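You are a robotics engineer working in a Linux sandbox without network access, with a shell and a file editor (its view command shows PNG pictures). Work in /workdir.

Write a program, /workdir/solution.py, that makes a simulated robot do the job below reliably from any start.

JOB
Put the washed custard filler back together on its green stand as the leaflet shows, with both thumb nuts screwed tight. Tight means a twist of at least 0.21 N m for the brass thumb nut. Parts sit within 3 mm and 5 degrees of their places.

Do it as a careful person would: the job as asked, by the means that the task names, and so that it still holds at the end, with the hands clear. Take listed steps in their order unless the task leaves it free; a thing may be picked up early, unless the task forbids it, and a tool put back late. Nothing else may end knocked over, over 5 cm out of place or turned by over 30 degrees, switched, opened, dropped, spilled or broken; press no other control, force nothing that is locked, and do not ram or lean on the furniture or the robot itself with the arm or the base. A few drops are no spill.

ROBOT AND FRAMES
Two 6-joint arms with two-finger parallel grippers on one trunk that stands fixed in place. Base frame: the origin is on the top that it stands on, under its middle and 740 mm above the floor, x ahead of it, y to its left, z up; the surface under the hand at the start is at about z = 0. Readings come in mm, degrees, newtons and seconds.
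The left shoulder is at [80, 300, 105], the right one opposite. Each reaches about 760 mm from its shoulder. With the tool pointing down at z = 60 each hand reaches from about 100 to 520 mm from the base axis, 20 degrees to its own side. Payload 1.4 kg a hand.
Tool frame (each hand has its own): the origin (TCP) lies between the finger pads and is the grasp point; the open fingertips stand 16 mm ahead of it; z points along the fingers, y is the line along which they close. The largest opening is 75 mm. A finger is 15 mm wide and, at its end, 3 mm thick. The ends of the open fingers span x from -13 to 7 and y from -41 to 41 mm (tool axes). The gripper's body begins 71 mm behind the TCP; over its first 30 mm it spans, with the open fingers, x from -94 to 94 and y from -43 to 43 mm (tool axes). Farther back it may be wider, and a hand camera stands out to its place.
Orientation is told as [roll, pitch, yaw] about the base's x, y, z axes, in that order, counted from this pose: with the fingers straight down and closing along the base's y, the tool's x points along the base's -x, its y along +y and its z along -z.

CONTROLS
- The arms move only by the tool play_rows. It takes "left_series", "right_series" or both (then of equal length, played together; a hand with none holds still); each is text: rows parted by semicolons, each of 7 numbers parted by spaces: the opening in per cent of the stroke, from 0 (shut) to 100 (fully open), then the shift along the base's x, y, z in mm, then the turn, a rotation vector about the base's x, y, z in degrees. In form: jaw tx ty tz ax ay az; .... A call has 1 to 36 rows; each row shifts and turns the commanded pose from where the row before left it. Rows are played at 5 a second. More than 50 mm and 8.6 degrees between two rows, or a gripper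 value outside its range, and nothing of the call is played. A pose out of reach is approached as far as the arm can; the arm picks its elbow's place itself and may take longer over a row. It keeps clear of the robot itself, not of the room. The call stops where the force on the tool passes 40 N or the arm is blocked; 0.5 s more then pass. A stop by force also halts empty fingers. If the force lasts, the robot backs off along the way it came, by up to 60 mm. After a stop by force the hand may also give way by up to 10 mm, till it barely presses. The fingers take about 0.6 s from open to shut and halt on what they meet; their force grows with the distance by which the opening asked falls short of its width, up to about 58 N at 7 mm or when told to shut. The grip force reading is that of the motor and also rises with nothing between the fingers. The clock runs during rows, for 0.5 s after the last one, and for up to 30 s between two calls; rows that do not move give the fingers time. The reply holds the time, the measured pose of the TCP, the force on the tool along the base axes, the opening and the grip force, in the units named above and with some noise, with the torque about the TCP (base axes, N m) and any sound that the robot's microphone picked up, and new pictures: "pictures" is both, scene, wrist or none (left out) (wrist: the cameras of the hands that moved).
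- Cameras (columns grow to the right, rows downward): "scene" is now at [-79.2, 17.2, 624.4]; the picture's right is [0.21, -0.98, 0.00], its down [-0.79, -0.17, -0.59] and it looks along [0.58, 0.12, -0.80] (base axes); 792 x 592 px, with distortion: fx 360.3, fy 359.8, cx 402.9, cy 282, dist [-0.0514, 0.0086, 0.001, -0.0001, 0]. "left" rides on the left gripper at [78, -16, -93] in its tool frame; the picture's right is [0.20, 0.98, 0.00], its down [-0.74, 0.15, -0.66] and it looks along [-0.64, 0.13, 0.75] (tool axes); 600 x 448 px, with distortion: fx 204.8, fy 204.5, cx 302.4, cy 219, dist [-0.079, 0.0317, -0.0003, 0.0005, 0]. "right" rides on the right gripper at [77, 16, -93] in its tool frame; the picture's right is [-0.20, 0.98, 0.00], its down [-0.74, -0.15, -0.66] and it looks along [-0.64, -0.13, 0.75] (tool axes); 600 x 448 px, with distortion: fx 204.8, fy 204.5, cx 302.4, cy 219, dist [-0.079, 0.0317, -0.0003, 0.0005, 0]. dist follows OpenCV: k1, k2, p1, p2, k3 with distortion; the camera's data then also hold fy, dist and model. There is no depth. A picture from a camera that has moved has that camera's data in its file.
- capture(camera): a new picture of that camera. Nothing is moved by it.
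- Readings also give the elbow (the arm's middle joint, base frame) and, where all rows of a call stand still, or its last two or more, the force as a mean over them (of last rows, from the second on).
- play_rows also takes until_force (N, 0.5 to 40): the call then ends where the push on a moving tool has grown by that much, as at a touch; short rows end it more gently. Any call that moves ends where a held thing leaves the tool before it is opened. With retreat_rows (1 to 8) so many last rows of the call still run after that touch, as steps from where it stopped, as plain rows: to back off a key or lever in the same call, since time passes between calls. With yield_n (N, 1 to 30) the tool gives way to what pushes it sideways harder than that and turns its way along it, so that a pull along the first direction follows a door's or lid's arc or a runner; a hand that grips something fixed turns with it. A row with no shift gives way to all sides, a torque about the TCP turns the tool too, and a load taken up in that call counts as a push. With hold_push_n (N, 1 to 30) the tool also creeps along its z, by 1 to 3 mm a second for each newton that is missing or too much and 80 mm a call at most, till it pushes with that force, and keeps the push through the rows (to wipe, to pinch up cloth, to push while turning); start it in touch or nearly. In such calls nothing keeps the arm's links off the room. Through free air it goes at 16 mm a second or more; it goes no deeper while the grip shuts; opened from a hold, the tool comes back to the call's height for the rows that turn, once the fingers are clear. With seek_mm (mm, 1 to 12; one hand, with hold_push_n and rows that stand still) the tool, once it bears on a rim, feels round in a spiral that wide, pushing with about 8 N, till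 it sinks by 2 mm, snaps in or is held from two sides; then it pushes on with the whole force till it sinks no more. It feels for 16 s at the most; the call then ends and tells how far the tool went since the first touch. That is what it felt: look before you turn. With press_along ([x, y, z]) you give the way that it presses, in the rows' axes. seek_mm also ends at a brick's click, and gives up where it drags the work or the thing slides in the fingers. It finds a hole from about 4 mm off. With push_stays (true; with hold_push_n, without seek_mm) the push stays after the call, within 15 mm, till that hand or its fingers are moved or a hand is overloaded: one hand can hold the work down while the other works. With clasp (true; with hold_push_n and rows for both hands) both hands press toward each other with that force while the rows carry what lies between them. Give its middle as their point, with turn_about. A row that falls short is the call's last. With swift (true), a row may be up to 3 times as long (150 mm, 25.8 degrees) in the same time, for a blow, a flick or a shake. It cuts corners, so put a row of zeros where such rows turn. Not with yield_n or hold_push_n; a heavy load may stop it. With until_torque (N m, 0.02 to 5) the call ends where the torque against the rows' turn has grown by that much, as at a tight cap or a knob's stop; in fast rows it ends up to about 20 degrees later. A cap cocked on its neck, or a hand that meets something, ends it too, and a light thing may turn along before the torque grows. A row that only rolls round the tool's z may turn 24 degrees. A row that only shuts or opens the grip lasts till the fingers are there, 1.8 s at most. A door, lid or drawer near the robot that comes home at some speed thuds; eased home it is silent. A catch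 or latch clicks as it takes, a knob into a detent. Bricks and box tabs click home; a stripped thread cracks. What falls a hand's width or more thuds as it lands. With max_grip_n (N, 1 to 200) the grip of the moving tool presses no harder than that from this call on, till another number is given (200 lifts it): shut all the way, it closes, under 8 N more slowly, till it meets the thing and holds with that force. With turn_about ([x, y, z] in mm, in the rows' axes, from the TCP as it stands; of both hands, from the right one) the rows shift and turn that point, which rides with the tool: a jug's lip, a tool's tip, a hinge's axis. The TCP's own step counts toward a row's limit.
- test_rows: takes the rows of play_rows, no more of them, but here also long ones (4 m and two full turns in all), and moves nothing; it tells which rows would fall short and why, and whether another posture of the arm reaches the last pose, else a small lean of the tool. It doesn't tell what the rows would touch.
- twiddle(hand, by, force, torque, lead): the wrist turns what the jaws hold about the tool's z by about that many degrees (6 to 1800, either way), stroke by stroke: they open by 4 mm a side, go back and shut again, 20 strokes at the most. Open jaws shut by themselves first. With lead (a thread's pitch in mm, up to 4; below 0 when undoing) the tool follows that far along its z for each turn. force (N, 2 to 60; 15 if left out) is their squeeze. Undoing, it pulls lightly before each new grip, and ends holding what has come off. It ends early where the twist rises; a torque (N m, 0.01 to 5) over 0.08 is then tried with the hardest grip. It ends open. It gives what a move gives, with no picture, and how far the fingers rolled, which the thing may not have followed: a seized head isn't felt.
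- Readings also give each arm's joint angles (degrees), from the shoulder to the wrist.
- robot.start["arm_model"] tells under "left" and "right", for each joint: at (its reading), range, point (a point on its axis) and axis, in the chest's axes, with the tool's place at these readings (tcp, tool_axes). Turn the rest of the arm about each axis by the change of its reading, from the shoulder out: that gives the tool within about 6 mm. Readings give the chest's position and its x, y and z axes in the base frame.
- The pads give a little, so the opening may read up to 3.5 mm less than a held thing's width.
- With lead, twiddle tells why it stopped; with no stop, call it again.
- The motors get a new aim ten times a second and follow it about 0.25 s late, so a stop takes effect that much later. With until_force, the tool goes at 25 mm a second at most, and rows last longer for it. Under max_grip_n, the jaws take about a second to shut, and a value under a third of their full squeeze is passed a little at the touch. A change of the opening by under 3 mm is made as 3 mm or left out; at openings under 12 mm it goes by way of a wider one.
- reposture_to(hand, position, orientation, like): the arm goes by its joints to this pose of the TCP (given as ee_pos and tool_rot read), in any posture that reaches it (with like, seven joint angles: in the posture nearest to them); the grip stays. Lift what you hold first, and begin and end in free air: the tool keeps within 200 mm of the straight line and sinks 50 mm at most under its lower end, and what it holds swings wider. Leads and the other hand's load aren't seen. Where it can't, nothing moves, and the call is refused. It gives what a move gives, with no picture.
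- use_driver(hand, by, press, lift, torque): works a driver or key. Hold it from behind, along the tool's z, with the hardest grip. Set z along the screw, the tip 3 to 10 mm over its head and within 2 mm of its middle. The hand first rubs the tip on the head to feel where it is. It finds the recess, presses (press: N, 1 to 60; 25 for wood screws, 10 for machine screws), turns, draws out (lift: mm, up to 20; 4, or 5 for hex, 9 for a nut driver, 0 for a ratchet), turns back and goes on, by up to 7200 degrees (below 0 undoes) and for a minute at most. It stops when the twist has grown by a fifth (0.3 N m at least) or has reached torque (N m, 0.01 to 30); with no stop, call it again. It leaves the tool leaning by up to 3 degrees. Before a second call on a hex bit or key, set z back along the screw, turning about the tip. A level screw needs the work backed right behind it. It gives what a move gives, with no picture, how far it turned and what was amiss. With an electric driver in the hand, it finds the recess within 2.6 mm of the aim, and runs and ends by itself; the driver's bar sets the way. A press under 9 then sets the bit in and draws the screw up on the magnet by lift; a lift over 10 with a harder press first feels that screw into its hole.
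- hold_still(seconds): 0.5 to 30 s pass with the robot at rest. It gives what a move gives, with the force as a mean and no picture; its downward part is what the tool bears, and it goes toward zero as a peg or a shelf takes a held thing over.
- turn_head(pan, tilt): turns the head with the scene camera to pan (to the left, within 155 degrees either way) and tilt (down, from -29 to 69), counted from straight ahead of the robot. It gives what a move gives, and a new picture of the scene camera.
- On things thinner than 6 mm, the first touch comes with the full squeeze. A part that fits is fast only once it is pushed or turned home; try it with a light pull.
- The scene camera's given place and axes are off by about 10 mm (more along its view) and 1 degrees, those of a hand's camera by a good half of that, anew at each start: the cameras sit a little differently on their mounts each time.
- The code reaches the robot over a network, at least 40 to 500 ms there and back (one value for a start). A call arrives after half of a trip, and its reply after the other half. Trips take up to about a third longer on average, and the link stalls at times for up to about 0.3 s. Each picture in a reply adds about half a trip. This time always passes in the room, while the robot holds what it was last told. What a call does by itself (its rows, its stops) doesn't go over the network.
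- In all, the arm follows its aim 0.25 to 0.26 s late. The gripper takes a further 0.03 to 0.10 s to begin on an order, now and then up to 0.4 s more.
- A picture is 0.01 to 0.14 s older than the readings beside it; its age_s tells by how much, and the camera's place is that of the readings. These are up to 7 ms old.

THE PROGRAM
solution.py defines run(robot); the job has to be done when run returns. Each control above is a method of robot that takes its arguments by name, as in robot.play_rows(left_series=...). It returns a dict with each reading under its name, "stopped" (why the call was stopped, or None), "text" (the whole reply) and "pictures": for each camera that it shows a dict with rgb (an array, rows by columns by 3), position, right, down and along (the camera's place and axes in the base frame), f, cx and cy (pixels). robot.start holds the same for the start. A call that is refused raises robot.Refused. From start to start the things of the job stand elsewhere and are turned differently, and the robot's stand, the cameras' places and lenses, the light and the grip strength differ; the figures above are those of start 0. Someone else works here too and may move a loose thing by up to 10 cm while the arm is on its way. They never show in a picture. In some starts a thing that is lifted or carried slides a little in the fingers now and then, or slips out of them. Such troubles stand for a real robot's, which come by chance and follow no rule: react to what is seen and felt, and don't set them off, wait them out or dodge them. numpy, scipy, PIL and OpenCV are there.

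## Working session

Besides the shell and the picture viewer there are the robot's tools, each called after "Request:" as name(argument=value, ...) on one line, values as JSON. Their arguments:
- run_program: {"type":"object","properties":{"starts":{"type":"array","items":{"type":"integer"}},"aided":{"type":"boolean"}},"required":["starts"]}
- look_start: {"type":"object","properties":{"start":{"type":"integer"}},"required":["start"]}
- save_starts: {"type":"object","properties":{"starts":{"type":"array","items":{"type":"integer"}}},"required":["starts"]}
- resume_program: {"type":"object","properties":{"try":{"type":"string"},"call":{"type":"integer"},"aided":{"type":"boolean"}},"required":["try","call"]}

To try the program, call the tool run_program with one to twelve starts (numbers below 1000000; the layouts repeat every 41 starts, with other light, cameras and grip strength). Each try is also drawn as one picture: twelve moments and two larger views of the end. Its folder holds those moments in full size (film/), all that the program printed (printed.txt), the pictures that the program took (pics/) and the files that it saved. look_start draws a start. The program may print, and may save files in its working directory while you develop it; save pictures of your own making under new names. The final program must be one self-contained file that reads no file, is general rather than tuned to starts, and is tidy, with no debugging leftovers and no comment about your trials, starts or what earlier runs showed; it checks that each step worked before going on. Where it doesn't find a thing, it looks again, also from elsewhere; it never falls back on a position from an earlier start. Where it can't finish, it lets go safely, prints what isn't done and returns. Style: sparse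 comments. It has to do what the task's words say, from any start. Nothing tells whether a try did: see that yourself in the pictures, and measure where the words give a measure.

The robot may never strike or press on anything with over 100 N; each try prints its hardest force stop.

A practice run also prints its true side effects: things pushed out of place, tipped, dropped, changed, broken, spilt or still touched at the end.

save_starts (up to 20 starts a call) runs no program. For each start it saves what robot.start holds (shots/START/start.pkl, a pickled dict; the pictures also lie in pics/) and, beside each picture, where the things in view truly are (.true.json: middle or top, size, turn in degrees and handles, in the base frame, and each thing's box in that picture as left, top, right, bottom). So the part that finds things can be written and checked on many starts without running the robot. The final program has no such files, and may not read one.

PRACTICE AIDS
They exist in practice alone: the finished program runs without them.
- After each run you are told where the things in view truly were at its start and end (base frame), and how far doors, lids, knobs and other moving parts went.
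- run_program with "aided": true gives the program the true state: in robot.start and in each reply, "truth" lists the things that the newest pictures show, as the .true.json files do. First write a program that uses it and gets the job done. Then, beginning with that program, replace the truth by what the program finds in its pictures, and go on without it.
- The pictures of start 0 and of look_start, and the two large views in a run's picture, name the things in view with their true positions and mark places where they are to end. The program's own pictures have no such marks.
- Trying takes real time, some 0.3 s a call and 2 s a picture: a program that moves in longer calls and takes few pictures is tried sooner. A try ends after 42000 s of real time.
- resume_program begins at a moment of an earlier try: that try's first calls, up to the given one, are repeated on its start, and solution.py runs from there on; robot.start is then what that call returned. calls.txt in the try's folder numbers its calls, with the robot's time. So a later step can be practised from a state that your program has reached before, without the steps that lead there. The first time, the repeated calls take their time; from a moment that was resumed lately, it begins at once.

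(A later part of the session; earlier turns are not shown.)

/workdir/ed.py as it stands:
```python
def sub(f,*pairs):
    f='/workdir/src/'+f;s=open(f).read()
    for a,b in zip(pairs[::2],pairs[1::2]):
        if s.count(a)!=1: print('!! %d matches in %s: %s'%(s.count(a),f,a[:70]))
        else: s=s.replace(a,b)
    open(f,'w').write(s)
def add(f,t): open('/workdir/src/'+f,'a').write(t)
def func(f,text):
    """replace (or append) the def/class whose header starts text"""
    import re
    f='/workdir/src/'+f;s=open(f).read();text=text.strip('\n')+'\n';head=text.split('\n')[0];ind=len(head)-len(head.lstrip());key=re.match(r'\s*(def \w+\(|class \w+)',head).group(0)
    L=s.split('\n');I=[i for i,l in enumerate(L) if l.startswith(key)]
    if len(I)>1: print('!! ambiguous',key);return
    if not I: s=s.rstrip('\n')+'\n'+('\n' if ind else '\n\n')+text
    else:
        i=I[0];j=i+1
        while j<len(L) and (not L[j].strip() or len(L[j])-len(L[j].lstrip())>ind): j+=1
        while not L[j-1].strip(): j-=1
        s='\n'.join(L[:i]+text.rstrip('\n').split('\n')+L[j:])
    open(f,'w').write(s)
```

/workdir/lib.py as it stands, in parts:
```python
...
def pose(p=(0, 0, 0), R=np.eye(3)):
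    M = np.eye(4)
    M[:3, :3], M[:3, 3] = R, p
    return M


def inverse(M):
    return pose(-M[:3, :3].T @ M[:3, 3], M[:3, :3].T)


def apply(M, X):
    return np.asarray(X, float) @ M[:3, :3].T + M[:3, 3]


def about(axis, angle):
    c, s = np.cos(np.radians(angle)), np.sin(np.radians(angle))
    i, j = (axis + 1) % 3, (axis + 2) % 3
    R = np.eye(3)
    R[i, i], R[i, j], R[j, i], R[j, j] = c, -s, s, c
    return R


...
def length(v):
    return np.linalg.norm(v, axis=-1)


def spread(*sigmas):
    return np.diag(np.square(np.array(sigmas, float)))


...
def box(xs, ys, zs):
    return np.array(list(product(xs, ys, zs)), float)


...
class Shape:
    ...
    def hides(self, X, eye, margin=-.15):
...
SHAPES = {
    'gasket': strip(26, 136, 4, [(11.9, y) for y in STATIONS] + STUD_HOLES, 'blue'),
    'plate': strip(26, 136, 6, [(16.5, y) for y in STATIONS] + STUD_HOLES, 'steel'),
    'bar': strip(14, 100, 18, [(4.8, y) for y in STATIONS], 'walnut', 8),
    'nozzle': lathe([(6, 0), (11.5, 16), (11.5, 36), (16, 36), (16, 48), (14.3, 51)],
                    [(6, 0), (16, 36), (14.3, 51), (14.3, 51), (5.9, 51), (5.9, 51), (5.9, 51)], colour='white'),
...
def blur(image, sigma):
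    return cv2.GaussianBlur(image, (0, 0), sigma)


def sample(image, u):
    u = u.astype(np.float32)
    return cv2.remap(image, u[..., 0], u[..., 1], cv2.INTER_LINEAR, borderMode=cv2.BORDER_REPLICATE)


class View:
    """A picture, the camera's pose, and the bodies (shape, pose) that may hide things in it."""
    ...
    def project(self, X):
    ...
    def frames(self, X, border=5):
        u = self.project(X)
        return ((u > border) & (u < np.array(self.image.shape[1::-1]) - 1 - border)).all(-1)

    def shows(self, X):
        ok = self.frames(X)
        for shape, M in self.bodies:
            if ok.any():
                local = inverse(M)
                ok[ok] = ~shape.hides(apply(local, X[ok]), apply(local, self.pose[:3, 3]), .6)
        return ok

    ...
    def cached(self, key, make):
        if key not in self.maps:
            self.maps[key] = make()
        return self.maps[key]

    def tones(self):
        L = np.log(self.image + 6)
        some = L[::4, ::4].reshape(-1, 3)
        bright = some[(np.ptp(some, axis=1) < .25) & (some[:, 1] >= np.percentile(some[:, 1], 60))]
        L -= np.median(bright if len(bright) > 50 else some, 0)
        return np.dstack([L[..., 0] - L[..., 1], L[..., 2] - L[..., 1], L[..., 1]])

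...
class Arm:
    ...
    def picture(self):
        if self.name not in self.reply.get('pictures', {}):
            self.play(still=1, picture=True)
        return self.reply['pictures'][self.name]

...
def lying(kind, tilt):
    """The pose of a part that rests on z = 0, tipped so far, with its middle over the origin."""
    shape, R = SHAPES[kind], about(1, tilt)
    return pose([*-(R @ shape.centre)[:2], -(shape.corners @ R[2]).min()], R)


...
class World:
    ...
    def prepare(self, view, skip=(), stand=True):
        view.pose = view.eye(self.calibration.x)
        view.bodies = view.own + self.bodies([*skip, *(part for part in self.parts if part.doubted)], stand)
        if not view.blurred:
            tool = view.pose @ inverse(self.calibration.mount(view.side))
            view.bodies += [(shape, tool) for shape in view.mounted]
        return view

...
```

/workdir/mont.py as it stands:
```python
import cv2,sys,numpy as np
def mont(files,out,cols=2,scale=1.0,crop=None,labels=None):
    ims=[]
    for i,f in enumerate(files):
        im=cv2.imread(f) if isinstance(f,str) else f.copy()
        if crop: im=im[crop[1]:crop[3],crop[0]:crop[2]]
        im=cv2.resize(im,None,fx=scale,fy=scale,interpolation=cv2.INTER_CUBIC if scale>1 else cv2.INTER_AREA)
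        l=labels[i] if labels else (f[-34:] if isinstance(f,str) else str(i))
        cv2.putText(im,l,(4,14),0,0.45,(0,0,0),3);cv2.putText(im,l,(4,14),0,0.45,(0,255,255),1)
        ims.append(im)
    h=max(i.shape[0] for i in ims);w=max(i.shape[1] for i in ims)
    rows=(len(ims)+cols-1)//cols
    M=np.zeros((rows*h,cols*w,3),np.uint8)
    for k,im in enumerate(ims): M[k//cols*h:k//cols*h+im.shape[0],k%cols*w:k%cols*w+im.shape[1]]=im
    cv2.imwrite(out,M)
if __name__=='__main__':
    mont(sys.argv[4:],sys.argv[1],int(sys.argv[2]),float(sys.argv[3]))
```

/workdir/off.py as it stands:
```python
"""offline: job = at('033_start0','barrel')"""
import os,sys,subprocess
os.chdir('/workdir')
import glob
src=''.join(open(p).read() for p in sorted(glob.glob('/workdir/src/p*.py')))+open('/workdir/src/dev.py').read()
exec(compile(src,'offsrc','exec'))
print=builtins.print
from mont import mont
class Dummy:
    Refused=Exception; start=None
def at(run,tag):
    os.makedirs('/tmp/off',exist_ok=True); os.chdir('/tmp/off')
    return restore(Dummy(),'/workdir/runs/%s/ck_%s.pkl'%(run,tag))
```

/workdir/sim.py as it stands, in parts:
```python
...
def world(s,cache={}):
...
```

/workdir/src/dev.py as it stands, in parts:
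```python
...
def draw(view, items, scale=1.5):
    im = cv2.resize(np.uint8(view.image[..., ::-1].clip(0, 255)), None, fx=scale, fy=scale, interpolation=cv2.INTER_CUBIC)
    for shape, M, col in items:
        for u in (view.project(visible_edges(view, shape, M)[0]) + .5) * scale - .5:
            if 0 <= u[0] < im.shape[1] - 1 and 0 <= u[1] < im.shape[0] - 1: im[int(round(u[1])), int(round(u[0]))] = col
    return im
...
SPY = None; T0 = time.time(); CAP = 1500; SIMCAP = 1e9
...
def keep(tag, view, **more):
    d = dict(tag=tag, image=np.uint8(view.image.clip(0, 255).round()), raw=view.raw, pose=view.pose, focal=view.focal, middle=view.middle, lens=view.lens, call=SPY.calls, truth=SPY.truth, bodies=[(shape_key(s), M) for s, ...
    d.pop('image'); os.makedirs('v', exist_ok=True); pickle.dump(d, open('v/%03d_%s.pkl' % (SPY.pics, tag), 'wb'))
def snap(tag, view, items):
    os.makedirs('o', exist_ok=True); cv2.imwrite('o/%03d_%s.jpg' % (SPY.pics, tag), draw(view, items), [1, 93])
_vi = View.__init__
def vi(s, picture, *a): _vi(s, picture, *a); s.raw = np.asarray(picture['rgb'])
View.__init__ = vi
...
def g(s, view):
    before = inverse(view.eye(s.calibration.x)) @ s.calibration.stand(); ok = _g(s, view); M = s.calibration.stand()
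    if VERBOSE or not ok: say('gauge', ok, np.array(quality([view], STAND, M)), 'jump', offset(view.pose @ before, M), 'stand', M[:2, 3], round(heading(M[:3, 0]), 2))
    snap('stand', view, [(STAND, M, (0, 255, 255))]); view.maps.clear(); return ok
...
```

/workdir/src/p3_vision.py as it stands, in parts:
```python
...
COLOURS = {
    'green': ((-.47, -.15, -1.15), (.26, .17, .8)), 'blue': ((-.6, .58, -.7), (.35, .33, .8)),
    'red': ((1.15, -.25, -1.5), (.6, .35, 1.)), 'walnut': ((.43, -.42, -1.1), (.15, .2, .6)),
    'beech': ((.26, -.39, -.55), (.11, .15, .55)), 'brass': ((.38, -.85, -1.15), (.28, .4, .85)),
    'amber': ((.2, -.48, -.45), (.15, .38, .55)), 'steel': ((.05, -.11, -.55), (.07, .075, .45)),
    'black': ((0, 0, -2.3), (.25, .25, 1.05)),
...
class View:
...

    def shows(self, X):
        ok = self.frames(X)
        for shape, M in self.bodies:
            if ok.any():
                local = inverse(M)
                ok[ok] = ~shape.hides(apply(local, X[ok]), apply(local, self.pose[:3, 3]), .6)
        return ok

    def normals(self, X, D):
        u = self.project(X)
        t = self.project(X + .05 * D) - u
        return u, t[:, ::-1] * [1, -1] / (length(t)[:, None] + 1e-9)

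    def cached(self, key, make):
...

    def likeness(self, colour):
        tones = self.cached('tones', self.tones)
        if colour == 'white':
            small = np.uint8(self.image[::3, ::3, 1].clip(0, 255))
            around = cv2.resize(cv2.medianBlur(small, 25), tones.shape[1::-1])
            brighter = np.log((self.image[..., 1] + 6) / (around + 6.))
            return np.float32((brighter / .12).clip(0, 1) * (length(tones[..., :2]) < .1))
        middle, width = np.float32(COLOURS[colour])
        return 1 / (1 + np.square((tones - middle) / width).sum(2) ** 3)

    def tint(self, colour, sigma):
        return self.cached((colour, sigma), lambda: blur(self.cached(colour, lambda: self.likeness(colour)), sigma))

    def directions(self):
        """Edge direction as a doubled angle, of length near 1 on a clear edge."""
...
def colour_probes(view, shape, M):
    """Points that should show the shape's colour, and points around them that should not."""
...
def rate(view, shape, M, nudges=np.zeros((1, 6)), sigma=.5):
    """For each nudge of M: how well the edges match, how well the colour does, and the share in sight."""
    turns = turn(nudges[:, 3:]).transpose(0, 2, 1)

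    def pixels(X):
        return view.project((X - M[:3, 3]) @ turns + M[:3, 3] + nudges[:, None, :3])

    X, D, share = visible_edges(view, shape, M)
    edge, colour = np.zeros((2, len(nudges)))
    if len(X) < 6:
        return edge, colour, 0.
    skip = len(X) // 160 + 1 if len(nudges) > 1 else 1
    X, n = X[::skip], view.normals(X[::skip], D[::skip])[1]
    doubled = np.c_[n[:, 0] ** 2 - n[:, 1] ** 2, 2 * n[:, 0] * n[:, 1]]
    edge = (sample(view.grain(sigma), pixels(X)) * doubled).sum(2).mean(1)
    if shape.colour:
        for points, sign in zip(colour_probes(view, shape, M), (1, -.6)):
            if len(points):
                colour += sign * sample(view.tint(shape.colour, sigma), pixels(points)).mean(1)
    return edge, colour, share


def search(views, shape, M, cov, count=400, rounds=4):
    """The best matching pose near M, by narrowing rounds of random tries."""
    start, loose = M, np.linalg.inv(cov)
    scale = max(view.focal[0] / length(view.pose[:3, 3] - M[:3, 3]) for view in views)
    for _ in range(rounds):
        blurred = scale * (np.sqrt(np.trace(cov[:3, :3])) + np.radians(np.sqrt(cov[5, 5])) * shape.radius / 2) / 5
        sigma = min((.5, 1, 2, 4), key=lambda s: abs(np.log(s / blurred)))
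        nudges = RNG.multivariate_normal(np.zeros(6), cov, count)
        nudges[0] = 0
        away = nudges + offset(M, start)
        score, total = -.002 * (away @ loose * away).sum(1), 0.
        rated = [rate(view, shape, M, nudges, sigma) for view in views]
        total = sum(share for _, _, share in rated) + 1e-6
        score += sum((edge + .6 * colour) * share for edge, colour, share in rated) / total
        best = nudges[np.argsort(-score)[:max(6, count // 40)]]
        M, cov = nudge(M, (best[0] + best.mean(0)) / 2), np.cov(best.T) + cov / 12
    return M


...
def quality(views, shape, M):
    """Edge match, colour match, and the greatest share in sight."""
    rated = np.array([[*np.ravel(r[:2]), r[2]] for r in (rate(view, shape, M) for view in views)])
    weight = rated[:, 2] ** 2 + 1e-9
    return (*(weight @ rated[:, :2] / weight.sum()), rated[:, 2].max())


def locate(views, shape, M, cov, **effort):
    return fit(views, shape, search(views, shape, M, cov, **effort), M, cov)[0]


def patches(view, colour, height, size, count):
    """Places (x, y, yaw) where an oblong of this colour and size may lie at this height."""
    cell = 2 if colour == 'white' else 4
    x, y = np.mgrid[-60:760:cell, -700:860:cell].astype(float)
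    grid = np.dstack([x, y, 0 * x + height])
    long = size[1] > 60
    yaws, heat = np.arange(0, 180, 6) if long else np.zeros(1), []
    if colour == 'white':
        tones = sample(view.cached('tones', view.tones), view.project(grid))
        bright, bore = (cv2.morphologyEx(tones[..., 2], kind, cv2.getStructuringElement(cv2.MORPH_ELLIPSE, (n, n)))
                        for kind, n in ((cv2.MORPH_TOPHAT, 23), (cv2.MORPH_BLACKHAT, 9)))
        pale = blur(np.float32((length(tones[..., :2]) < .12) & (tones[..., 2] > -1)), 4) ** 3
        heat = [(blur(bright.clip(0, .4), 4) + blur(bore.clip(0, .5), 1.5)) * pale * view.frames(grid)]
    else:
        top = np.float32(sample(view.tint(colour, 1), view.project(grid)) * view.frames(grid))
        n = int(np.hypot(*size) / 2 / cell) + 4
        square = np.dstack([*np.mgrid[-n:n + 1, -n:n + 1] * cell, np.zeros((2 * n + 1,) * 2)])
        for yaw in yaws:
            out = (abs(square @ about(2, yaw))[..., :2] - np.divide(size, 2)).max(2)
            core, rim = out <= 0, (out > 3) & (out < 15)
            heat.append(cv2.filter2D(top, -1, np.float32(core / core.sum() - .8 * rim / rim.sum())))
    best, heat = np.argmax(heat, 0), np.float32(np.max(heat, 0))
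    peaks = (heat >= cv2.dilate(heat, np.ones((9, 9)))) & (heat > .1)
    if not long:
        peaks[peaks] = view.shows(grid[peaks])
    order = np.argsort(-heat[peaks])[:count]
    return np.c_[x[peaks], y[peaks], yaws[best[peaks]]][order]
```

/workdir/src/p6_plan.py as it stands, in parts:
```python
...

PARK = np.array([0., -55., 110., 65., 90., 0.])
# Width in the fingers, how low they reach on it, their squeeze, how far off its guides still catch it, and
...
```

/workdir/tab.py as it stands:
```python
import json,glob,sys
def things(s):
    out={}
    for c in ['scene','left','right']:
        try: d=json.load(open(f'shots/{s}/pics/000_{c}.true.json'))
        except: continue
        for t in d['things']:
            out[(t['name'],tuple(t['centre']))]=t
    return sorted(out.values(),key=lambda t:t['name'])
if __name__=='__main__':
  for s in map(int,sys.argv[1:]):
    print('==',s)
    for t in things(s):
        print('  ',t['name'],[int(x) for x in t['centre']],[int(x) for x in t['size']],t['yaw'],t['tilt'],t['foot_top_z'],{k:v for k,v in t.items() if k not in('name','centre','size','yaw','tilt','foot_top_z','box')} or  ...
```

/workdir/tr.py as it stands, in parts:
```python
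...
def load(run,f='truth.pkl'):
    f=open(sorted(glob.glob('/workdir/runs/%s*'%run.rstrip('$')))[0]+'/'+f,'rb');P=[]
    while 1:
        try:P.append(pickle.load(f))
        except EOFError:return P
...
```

View /tmp/a.png

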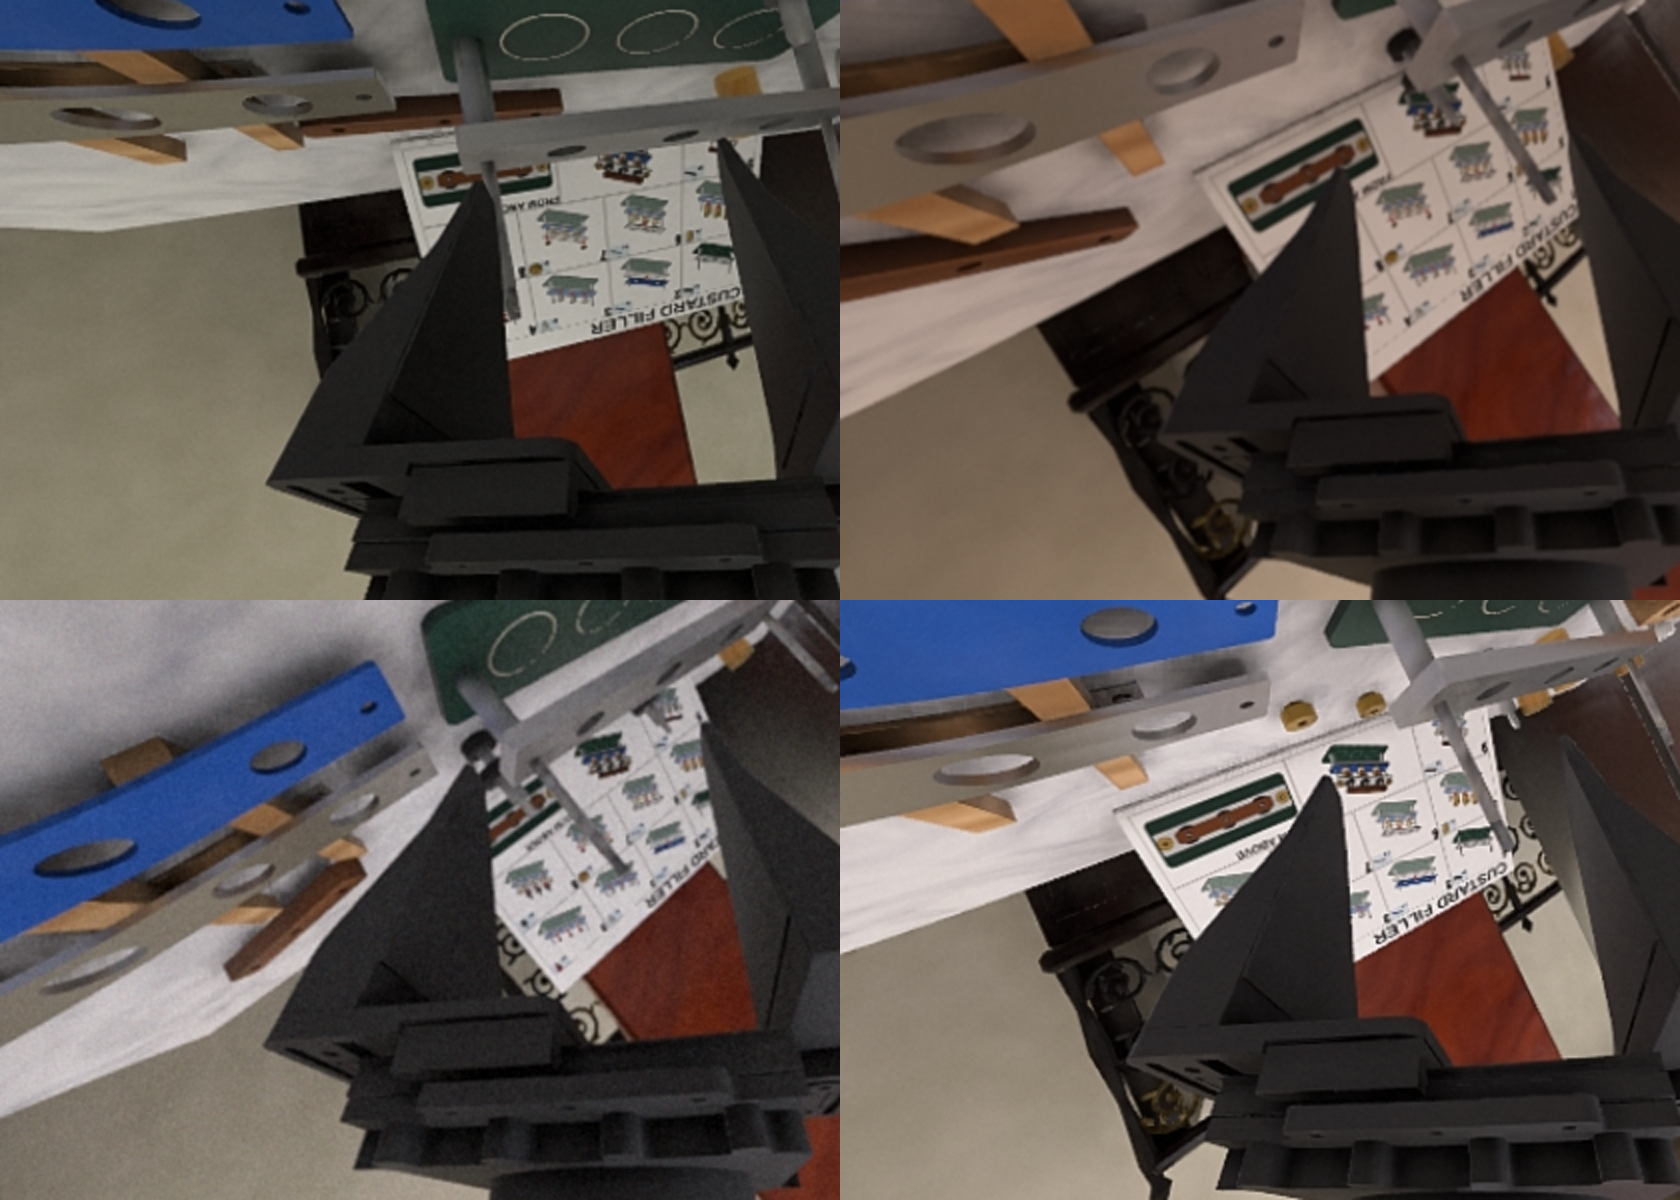

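```bash
cd /workdir && python - <<'E'
import cv2,numpy as np,pickle
L=[]
for s in (6,7,12,16):
    im=cv2.imread('runs/050_start%d/pics/012_scene.png'%s);L.append(cv2.resize(im[100:400,0:420],None,fx=1.8,fy=1.8,interpolation=cv2.INTER_CUBIC))
cv2.imwrite('/tmp/a.png',np.vstack([np.hstack(L[:2]),np.hstack(L[2:])]))
E
ls runs/050_start*/v/*scan* | wc -l
```

```text
469[ WARN:0@0.005] global loadsave.cpp:275 findDecoder imread_('runs/050_start6/pics/012_scene.png'): can't open/read file: check file path/integrity
Traceback (most recent call last):
  File "<stdin>", line 4, in <module>
TypeError: 'NoneType' object is not subscriptable
```

```bash
cd /workdir && ls runs/050_start6/pics | head -30 | tr '\n' ' '; ls runs/050_start6/pics | wc -l; python - <<'E'
import cv2,numpy as np,pickle
L=[]
for s in (6,7,12,16):
    v=pickle.load(open('runs/050_start%d/v/001_scan.pkl'%s,'rb'));L.append(cv2.resize(v['raw'][100:400,0:420,::-1],None,fx=1.8,fy=1.8,interpolation=cv2.INTER_CUBIC))
cv2.imwrite('/tmp/a.png',np.vstack([np.hstack(L[:2]),np.hstack(L[2:])]))
E
```

```text
000_left.json 000_left.png 000_right.json 000_right.png 000_scene.json 000_scene.png 004_scene.json 004_scene.png 005_left.json 005_left.png 007_left.json 007_left.png 008_left.json 008_left.png 010_left.json 010_left.png 012_left.json 012_left.png 015_right.json 015_right.png 017_right.json 017_right.png 018_right.json 018_right.png 020_right.json 020_right.png 023_right.json 023_right.png 026_scene.json 026_scene.png 302
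```

View /tmp/a.png

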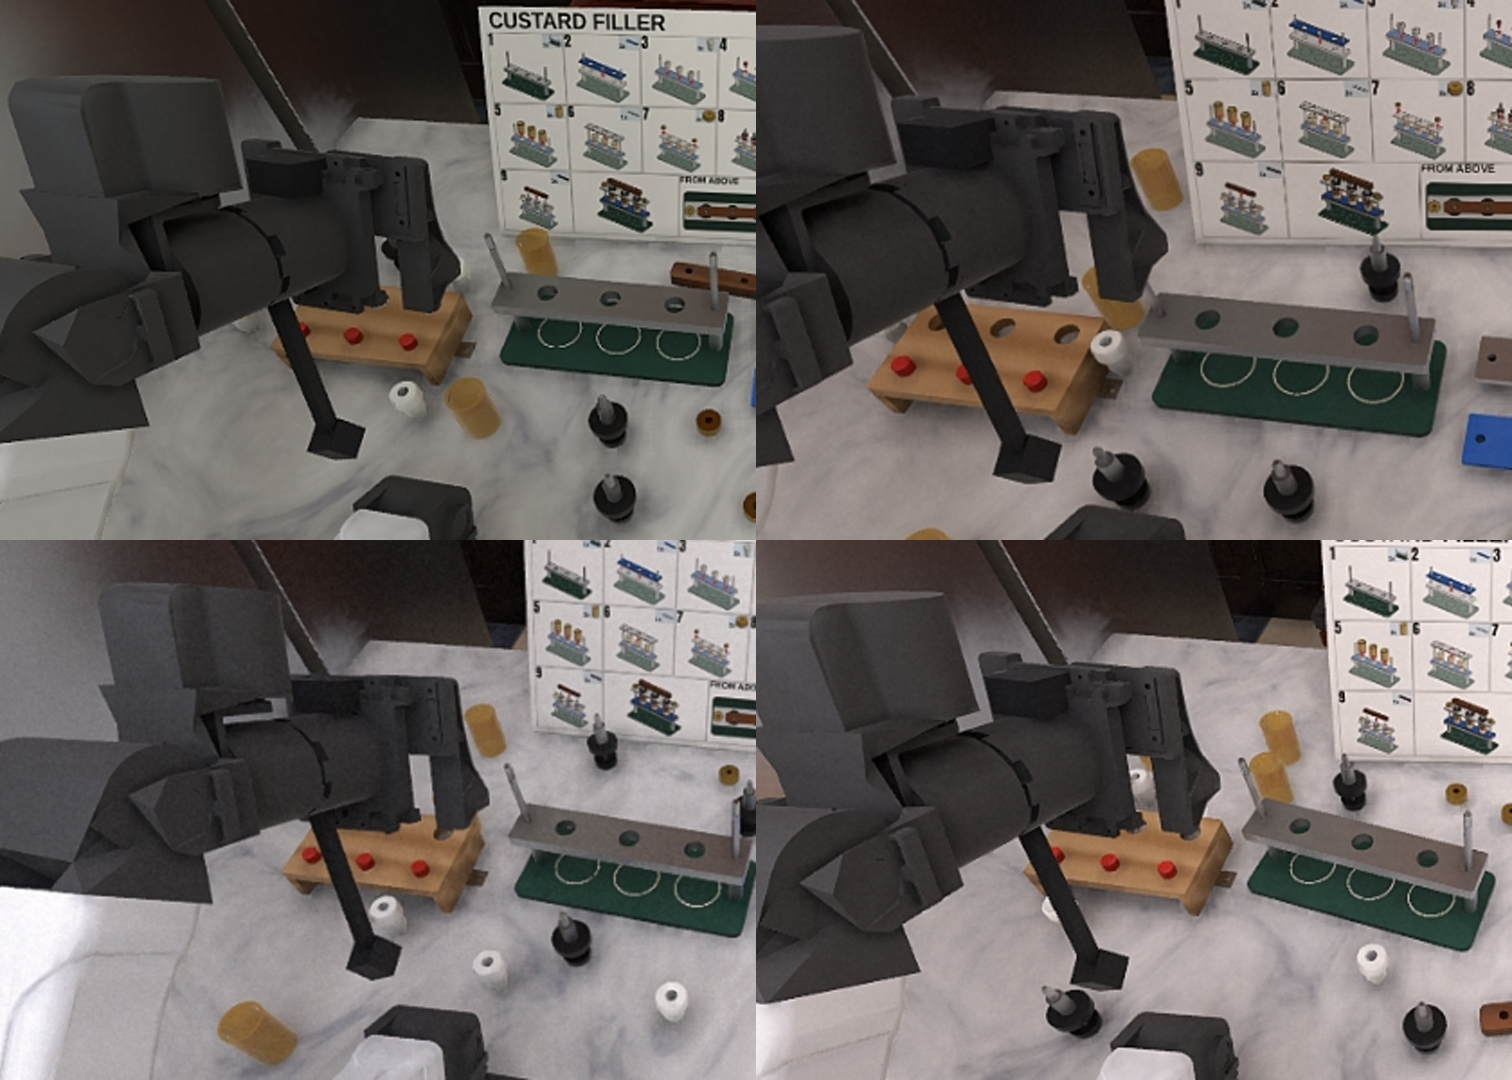

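```bash
cd /workdir && cat >> off.py <<'E'
def lv(f):
    d=pickle.load(open(f,'rb'))
    v=View(dict(f=d['focal'][0],fy=d['focal'][1],cx=d['middle'][0],cy=d['middle'][1],dist=d['lens'],rgb=d['raw']),d['pose'],[(eval(k),M) for k,M in d.get('bodies',[])]);v.d=d;v.blurred=d.get('blurred',False);return v
E
cat > /tmp/c.py <<'E'
from off import *
import collections
def heats(view,height=35):
    x,y=np.mgrid[-60:760:2,-700:860:2].astype(float);grid=np.dstack([x,y,0*x+height]);u=view.project(grid);fr=view.frames(grid)
    T=view.cached('tones',view.tones);tones=sample(T,u)
    bright,bore=(cv2.morphologyEx(tones[...,2],k,cv2.getStructuringElement(cv2.MORPH_ELLIPSE,(n,n))) for k,n in ((cv2.MORPH_TOPHAT,23),(cv2.MORPH_BLACKHAT,9)))
    p0=np.float32((length(tones[...,:2])<.12)&(tones[...,2]>-1));pale=blur(p0,4)**3
    h0=(blur(bright.clip(0,.4),4)+blur(bore.clip(0,.5),1.5))*pale*fr
    pi=cv2.erode(np.float32((length(blur(T,1)[...,:2])<.13)&(T[...,2]>-1.1)),np.ones((5,5)))
    L=blur(T[...,2],.8);g=np.hypot(cv2.Sobel(L,-1,1,0),cv2.Sobel(L,-1,0,1))/8
    e=blur(np.float32(pi*g*g/(g*g+.025**2)),1.5)
    scale=view.focal[0]/length(grid-view.pose[:3,3])
    h1=blur(sample(e,u),5)*pale*fr*np.sqrt(scale)
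    h2=h1*np.exp(2*blur(tones[...,2].clip(-1,.3),4))
    return grid,[h0,h1,h2,h2+.3*h0]
R=collections.defaultdict(list);N=[]
for f in sorted(glob.glob('/workdir/runs/050_start*/v/*scan*'))[::2]:
    v=lv(f);v.bodies=[b for b in v.bodies if b[0] is not SHAPES['nozzle']]
    T=[t for t in v.d['truth'] if 'nozzle' in t['name'] and t['centre'][2]<40 and v.shows(np.array(t['centre'])+box((-10,10),(-10,10),(0,20))).all() and (v.blurred or length(t['centre']-v.pose[:3,3])<350)]
    if not T: continue
    grid,H=heats(v);row=[]
    for h in H:
        h=np.float32(h);pk=(h>=cv2.dilate(h,np.ones((15,15))))&(h>1e-3);pk[pk]=v.shows(grid[pk]);X=grid[pk][np.argsort(-h[pk])]
        row.append([next((i for i,p in enumerate(X) if length(np.cross(t['centre']-p,(p-v.pose[:3,3])/length(p-v.pose[:3,3])))<20),99) for t in T])
    for t,r in zip(T,zip(*row)): R[v.blurred,round(t['tilt'],-1)].append(r)
for k,r in R.items(): r=np.array(r);print(k,len(r),'<3',(r<3).mean(0),'<6',(r<6).mean(0),'<12',(r<12).mean(0))
E
time ./py /tmp/c.py
```

```text
(True, 0) 10 <3 [0.9 0.8 1.  0.9] <6 [0.9 0.9 1.  0.9] <12 [0.9 0.9 1.  0.9]
(False, 0) 6 <3 [0.33 0.17 0.67 0.67] <6 [0.67 0.33 0.83 0.67] <12 [0.67 1.   0.83 0.83]
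(False, 180) 24 <3 [0.33 0.42 0.29 0.33] <6 [0.54 0.54 0.58 0.46] <12 [0.58 0.67 0.75 0.62]
(True, 180) 26 <3 [0.   0.23 0.81 0.88] <6 [0.08 0.65 0.96 0.88] <12 [0.19 0.69 1.   0.88]
real	0m7.130s
user	0m7.073s
sys	0m0.310s
```

```bash
cd /workdir && cat > /tmp/e3.py <<'E'
from ed import *
f='p3_vision.py'
func(f,'''
    def shows(self, X):
        ok, eye = self.frames(X), self.pose[:3, 3]
        centres = np.reshape([apply(M, shape.centre) - eye for shape, M in self.bodies], (-1, 3))
        along = ((X - eye) @ centres.T / length(X - eye)[:, None]).clip(0)
        near = length(centres) ** 2 - along ** 2 < np.square([shape.radius + 1 for shape, _ in self.bodies])
        for (shape, M), passing in zip(self.bodies, near.T):
            passing = passing & ok
            if passing.any():
                local = inverse(M)
                ok[passing] = ~shape.hides(apply(local, X[passing]), apply(local, eye), .6)
        return ok
''')
func(f,'''
    def likeness(self, colour):
        tones = self.cached('tones', self.tones)
        if colour == 'white':
            return np.float32((length(blur(tones, 1)[..., :2]) < .13) & (tones[..., 2] > -1.1))
        middle, width = np.float32(COLOURS[colour])
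        return 1 / (1 + np.square((tones - middle) / width).sum(2) ** 3)

    def relief(self):
        """Sharp shading within white areas, which the table's soft veins lack."""
        L = blur(self.cached('tones', self.tones)[..., 2], .8)
        steep = (cv2.Sobel(L, -1, 1, 0) ** 2 + cv2.Sobel(L, -1, 0, 1) ** 2) / .2 ** 2
        return blur(np.float32(cv2.erode(self.likeness('white'), np.ones((5, 5))) * steep / (steep + 1)), 1.5)
''')
func(f,'''
def patches(view, colour, height, size, count):
    """Places (x, y, yaw) where an oblong of this colour and size may lie at this height."""
    long = size[1] > 60
    cell = 4 if long else 3
    x, y = np.mgrid[-60:760:cell, -700:860:cell].astype(float)
    grid = np.dstack([x, y, 0 * x + height])
    u, distance = view.project(grid), length(grid - view.pose[:3, 3])
    seen = view.frames(grid) & (distance < (3.6 if long or view.blurred else 2.1) * view.focal[0])
    top = np.float32(sample(view.tint(colour, 1), u) * seen)
    yaws, heat = np.arange(0, 180, 6) if long else np.zeros(1), []
    if colour == 'white':
        bright = blur(sample(view.cached('tones', view.tones)[..., 2], u).clip(-1, .3), 3)
        heat = [10 * blur(sample(view.relief(), u), 3) * blur(top, 3) ** 3 * np.exp(2 * bright)
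                * np.sqrt(view.focal[0] / distance)]
    else:
        n = int(np.hypot(*size) / 2 / cell) + 5
        square = np.dstack([*np.mgrid[-n:n + 1, -n:n + 1] * cell, np.zeros((2 * n + 1,) * 2)])
        for yaw in yaws:
            out = (abs(square @ about(2, yaw))[..., :2] - np.divide(size, 2)).max(2)
            core, rim = out <= 0, (out > 3) & (out < 15)
            heat.append(cv2.filter2D(top, -1, np.float32(core / core.sum() - .8 * rim / rim.sum())))
    best, heat = np.argmax(heat, 0), np.float32(np.max(heat, 0))
    peaks = (heat >= cv2.dilate(heat, np.ones((11, 11)))) & (heat > .1)
    if not long:
        peaks[peaks] = view.shows(grid[peaks])
    order = np.argsort(-heat[peaks])[:count]
    return np.c_[x[peaks], y[peaks], yaws[best[peaks]]][order]
''')
sub(f,'''        score, total = -.002 * (away @ loose * away).sum(1), 0.
''','''        score = -.002 * (away @ loose * away).sum(1)
''','''zip(colour_probes(view, shape, M), (1, -.6))''','''zip(colour_probes(view, shape, M), (1, -.6 * (shape.colour != 'white')))''')
sub('p6_plan.py','PARK = np.array([0., -55., 110., 65., 90., 0.])','PARK = np.array([0., -55., 75., 75., 90., 0.])')
sub('dev.py',"open('v/%03d_%s.pkl' % (SPY.pics, tag), 'wb'))","open('v/%03d_%s.pkl' % (view.n, tag), 'wb'))","cv2.imwrite('o/%03d_%s.jpg' % (SPY.pics, tag)","cv2.imwrite('o/%03d_%s.jpg' % (view.n, tag)","s.raw = np.asarray(picture['rgb'])","s.raw = np.asarray(picture['rgb']); s.n = SPY.pics if SPY else 0")
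E
./py /tmp/e3.py; python - <<'E'
from tab import things
for s in (1,8,27,19,22,23,10):
    print(s,[(t['name'].split()[-1],t['centre'],t['yaw'],t['tilt']) for t in things(s) if t['tilt']>12 or s==10 and 'gasket' in t['name']])
E
cat > /tmp/c.py <<'E'
from off import *
def hyps(v,kind='nozzle'):
    shape=SHAPES[kind];eye=v.pose[:3,3];out=[]
    for x,y,_ in patches(v,'white',35,(32,32),8):
        G=[]
        for tilt in (0,76,180):
            rest=lying(kind,tilt);h={0:45,76:20,180:30}[tilt];spot=eye+([x,y,35]-eye)*(h-eye[2])/(35-eye[2]);H=[]
            for yaw in range(0,360,45) if tilt%180 else [0]:
                M=search([v],shape,pose([*spot[:2],0],about(2,yaw))@rest,spread(9,9,.5,.3,.3,12 if tilt%180 else .1),80,2);q=quality([v],shape,M);H.append((q[0]+.6*q[1],len(H),M))
            for _,_,M in sorted(H)[-2:]:
                M=locate([v],shape,M,spread(4,4,.5,1,1,10 if tilt%180 else .1),count=100,rounds=2);G.append((tilt,M,quality([v],shape,M)))
        out.append(G)
    return out
def feats(v,M):
    shape=SHAPES['nozzle'];L=v.cached('tones',v.tones)[...,2];a,b=colour_probes(v,shape,M)
    if len(a)<3 or len(b)<3: return [0,0,0]
    a,b=sample(L,v.project(a)[None])[0],sample(L,v.project(b)[None])[0]
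    return [np.percentile(a,85),np.percentile(a,85)-np.percentile(b,70),np.percentile(a,90)-np.percentile(a,10)]
if __name__=='__main__':
  from tab import things
  import sim
  rows=[];k=int(sys.argv[1])
  for f in (sorted(glob.glob('/workdir/runs/050_start*/v/*scan*'))[::3]+[1,8,27,42,0,2,9,10,11,13,14,15])[k::2]:
    if isinstance(f,int):
        job=sim.world(f);v=job.world.prepare(job.view);os.chdir('/workdir');v.d=dict(truth=things(f))
    else: v=lv(f)
    v.bodies=[b for b in v.bodies if b[0] is not SHAPES['nozzle'] or b[1][2,3]>30]
    T=[t for t in v.d['truth'] if 'nozzle' in t['name'] and t['centre'][2]<40]
    for G in hyps(v):
        for tilt,M,q in G:
            X=apply(M,SHAPES['nozzle'].centre);t=min(T,key=lambda t:length(t['centre']-X),default=None);d=length(t['centre']-X) if t else 999
            u=v.project(X);n=int(45*v.focal[0]/length(X-v.pose[:3,3]));im=None
            if q[0]>.35: im=cv2.resize(cv2.getRectSubPix(draw(v,[(SHAPES['nozzle'],M,(0,0,255))],3),(6*n,6*n),tuple(map(float,3*u+1))),(110,110))
            rows.append(dict(f=f,head=v.blurred,tilt=tilt,q=q,d=d,tt=t and t['tilt'],X=X,im=im,best=q[0]>=max(g[2][0] for g in G),ft=feats(v,M),dist=length(X-v.pose[:3,3])))
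  pickle.dump(rows,open('/tmp/rows%d.pkl'%k,'wb'))
E
time (./py /tmp/c.py 0 & ./py /tmp/c.py 1; wait)
```

```text
1 [('nozzle', [277.0, 525.0, 13.0], 39.0, 78)]
8 [('nozzle', [387.0, 76.0, 13.0], -56.0, 78)]
27 [('nozzle', [77.0, 434.0, 13.0], 176.0, 78)]
19 [('bar', [468.0, -285.0, 14.0], -82.0, 90)]
22 [('bar', [518.0, -149.0, 16.0], -118.0, 45)]
23 [('bar', [525.0, -415.0, 16.0], -106.0, 43)]
10 [('gasket', [190.0, 15.0, 2.0], -70.0, 0)]
real	1m45.731s
user	3m28.393s
sys	0m0.705s
```

```bash
cd /workdir && cat > /tmp/d.py <<'E'
import pickle,numpy as np,cv2
np.set_printoptions(precision=2,suppress=True,linewidth=200)
R=sum((pickle.load(open('/tmp/rows%d.pkl'%k,'rb')) for k in (0,1)),[])
ims=[]
def lab(r):
    im=r['im'].copy();cv2.putText(im,'%.2f %.2f'%r['q'][:2],(2,10),0,.38,(255,0,0));cv2.putText(im,'%d %.2f %.2f'%(r['tilt'],*r['ft'][1:]),(2,106),0,.38,(255,0,0));return im
for head in (True,False):
    for tilt in (0,76,180):
        A=[r for r in R if r['head']==head and r['tilt']==tilt and r['q'][2]>.6]
        T=[r for r in A if r['d']<22 and abs(r['tt']-tilt)<15];F=[r for r in A if r['d']>45 and r['q'][1]>.75];W=[r for r in A if r['d']<45 and abs(r['tt']-tilt)>15]
        P=lambda L,g,p:np.percentile([g(r) for r in L],p) if L else ''
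        print(head,tilt,'true',len(T),P(T,lambda r:r['q'][0],[5,25,50]),'col',P(T,lambda r:r['q'][1],[5,50]),'ft',[P(T,lambda r:r['ft'][k],[5,50]) for k in range(3)],'best %.2f'%np.mean([r['best'] for r in T] or [0]),'| false',len(F),P(F,lambda r:r['q'][0],[50,90,99]),'| wrong',P(W,lambda r:r['q'][0],[50,95]))
        T=sorted([r for r in T if r['im'] is not None],key=lambda r:r['q'][0]);F=sorted([r for r in F if r['im'] is not None],key=lambda r:-r['q'][0])
        row=[lab(r) for r in T[::len(T)//4+1]];row+=[np.zeros((110,110,3),np.uint8)]*(5-len(row));row+=[lab(r) for r in F[:27:3]];row+=[np.zeros((110,110,3),np.uint8)]*(14-len(row));ims.append(np.hstack(row))
cv2.imwrite('/tmp/a.png',np.vstack(ims))
E
python /tmp/d.py | sed 's/array//g'
```

```text
True 0 true 31 [0.56 0.74 0.8 ] col [0.99 1.  ] ft [([-0.01,  0.11]), ([0.17, 0.31]), ([0.33, 0.42])] best 0.97 | false 400 [0.14 0.22 0.31] | wrong [0.21 0.45]
True 76 true 3 [0.53 0.53 0.53] col [1. 1.] ft [([0.02, 0.03]), ([0.2, 0.2]), ([0.29, 0.37])] best 0.67 | false 719 [0.23 0.45 0.6 ] | wrong [0.34 0.54]
True 180 true 15 [0.48 0.49 0.53] col [1. 1.] ft [([0.02, 0.05]), ([0.17, 0.19]), ([0.33, 0.38])] best 0.60 | false 395 [0.15 0.33 0.42] | wrong [0.51 0.64]
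False 0 true 5 [0.57 0.66 0.71] col [0.57 0.98] ft [([0.12, 0.13]), ([0.16, 0.19]), ([0.36, 0.58])] best 1.00 | false 800 [0.17 0.28 0.38] | wrong [0.21 0.31]
False 76 true 0  col  ft ['', '', ''] best 0.00 | false 1472 [0.19 0.35 0.55] | wrong [0.27 0.43]
False 180 true 29 [0.21 0.47 0.56] col [0.99 1.  ] ft [([-0.15,  0.08]), ([-0.05,  0.11]), ([0.26, 0.47])] best 0.83 | false 752 [0.11 0.25 0.37] | wrong [0.19 0.46]
```

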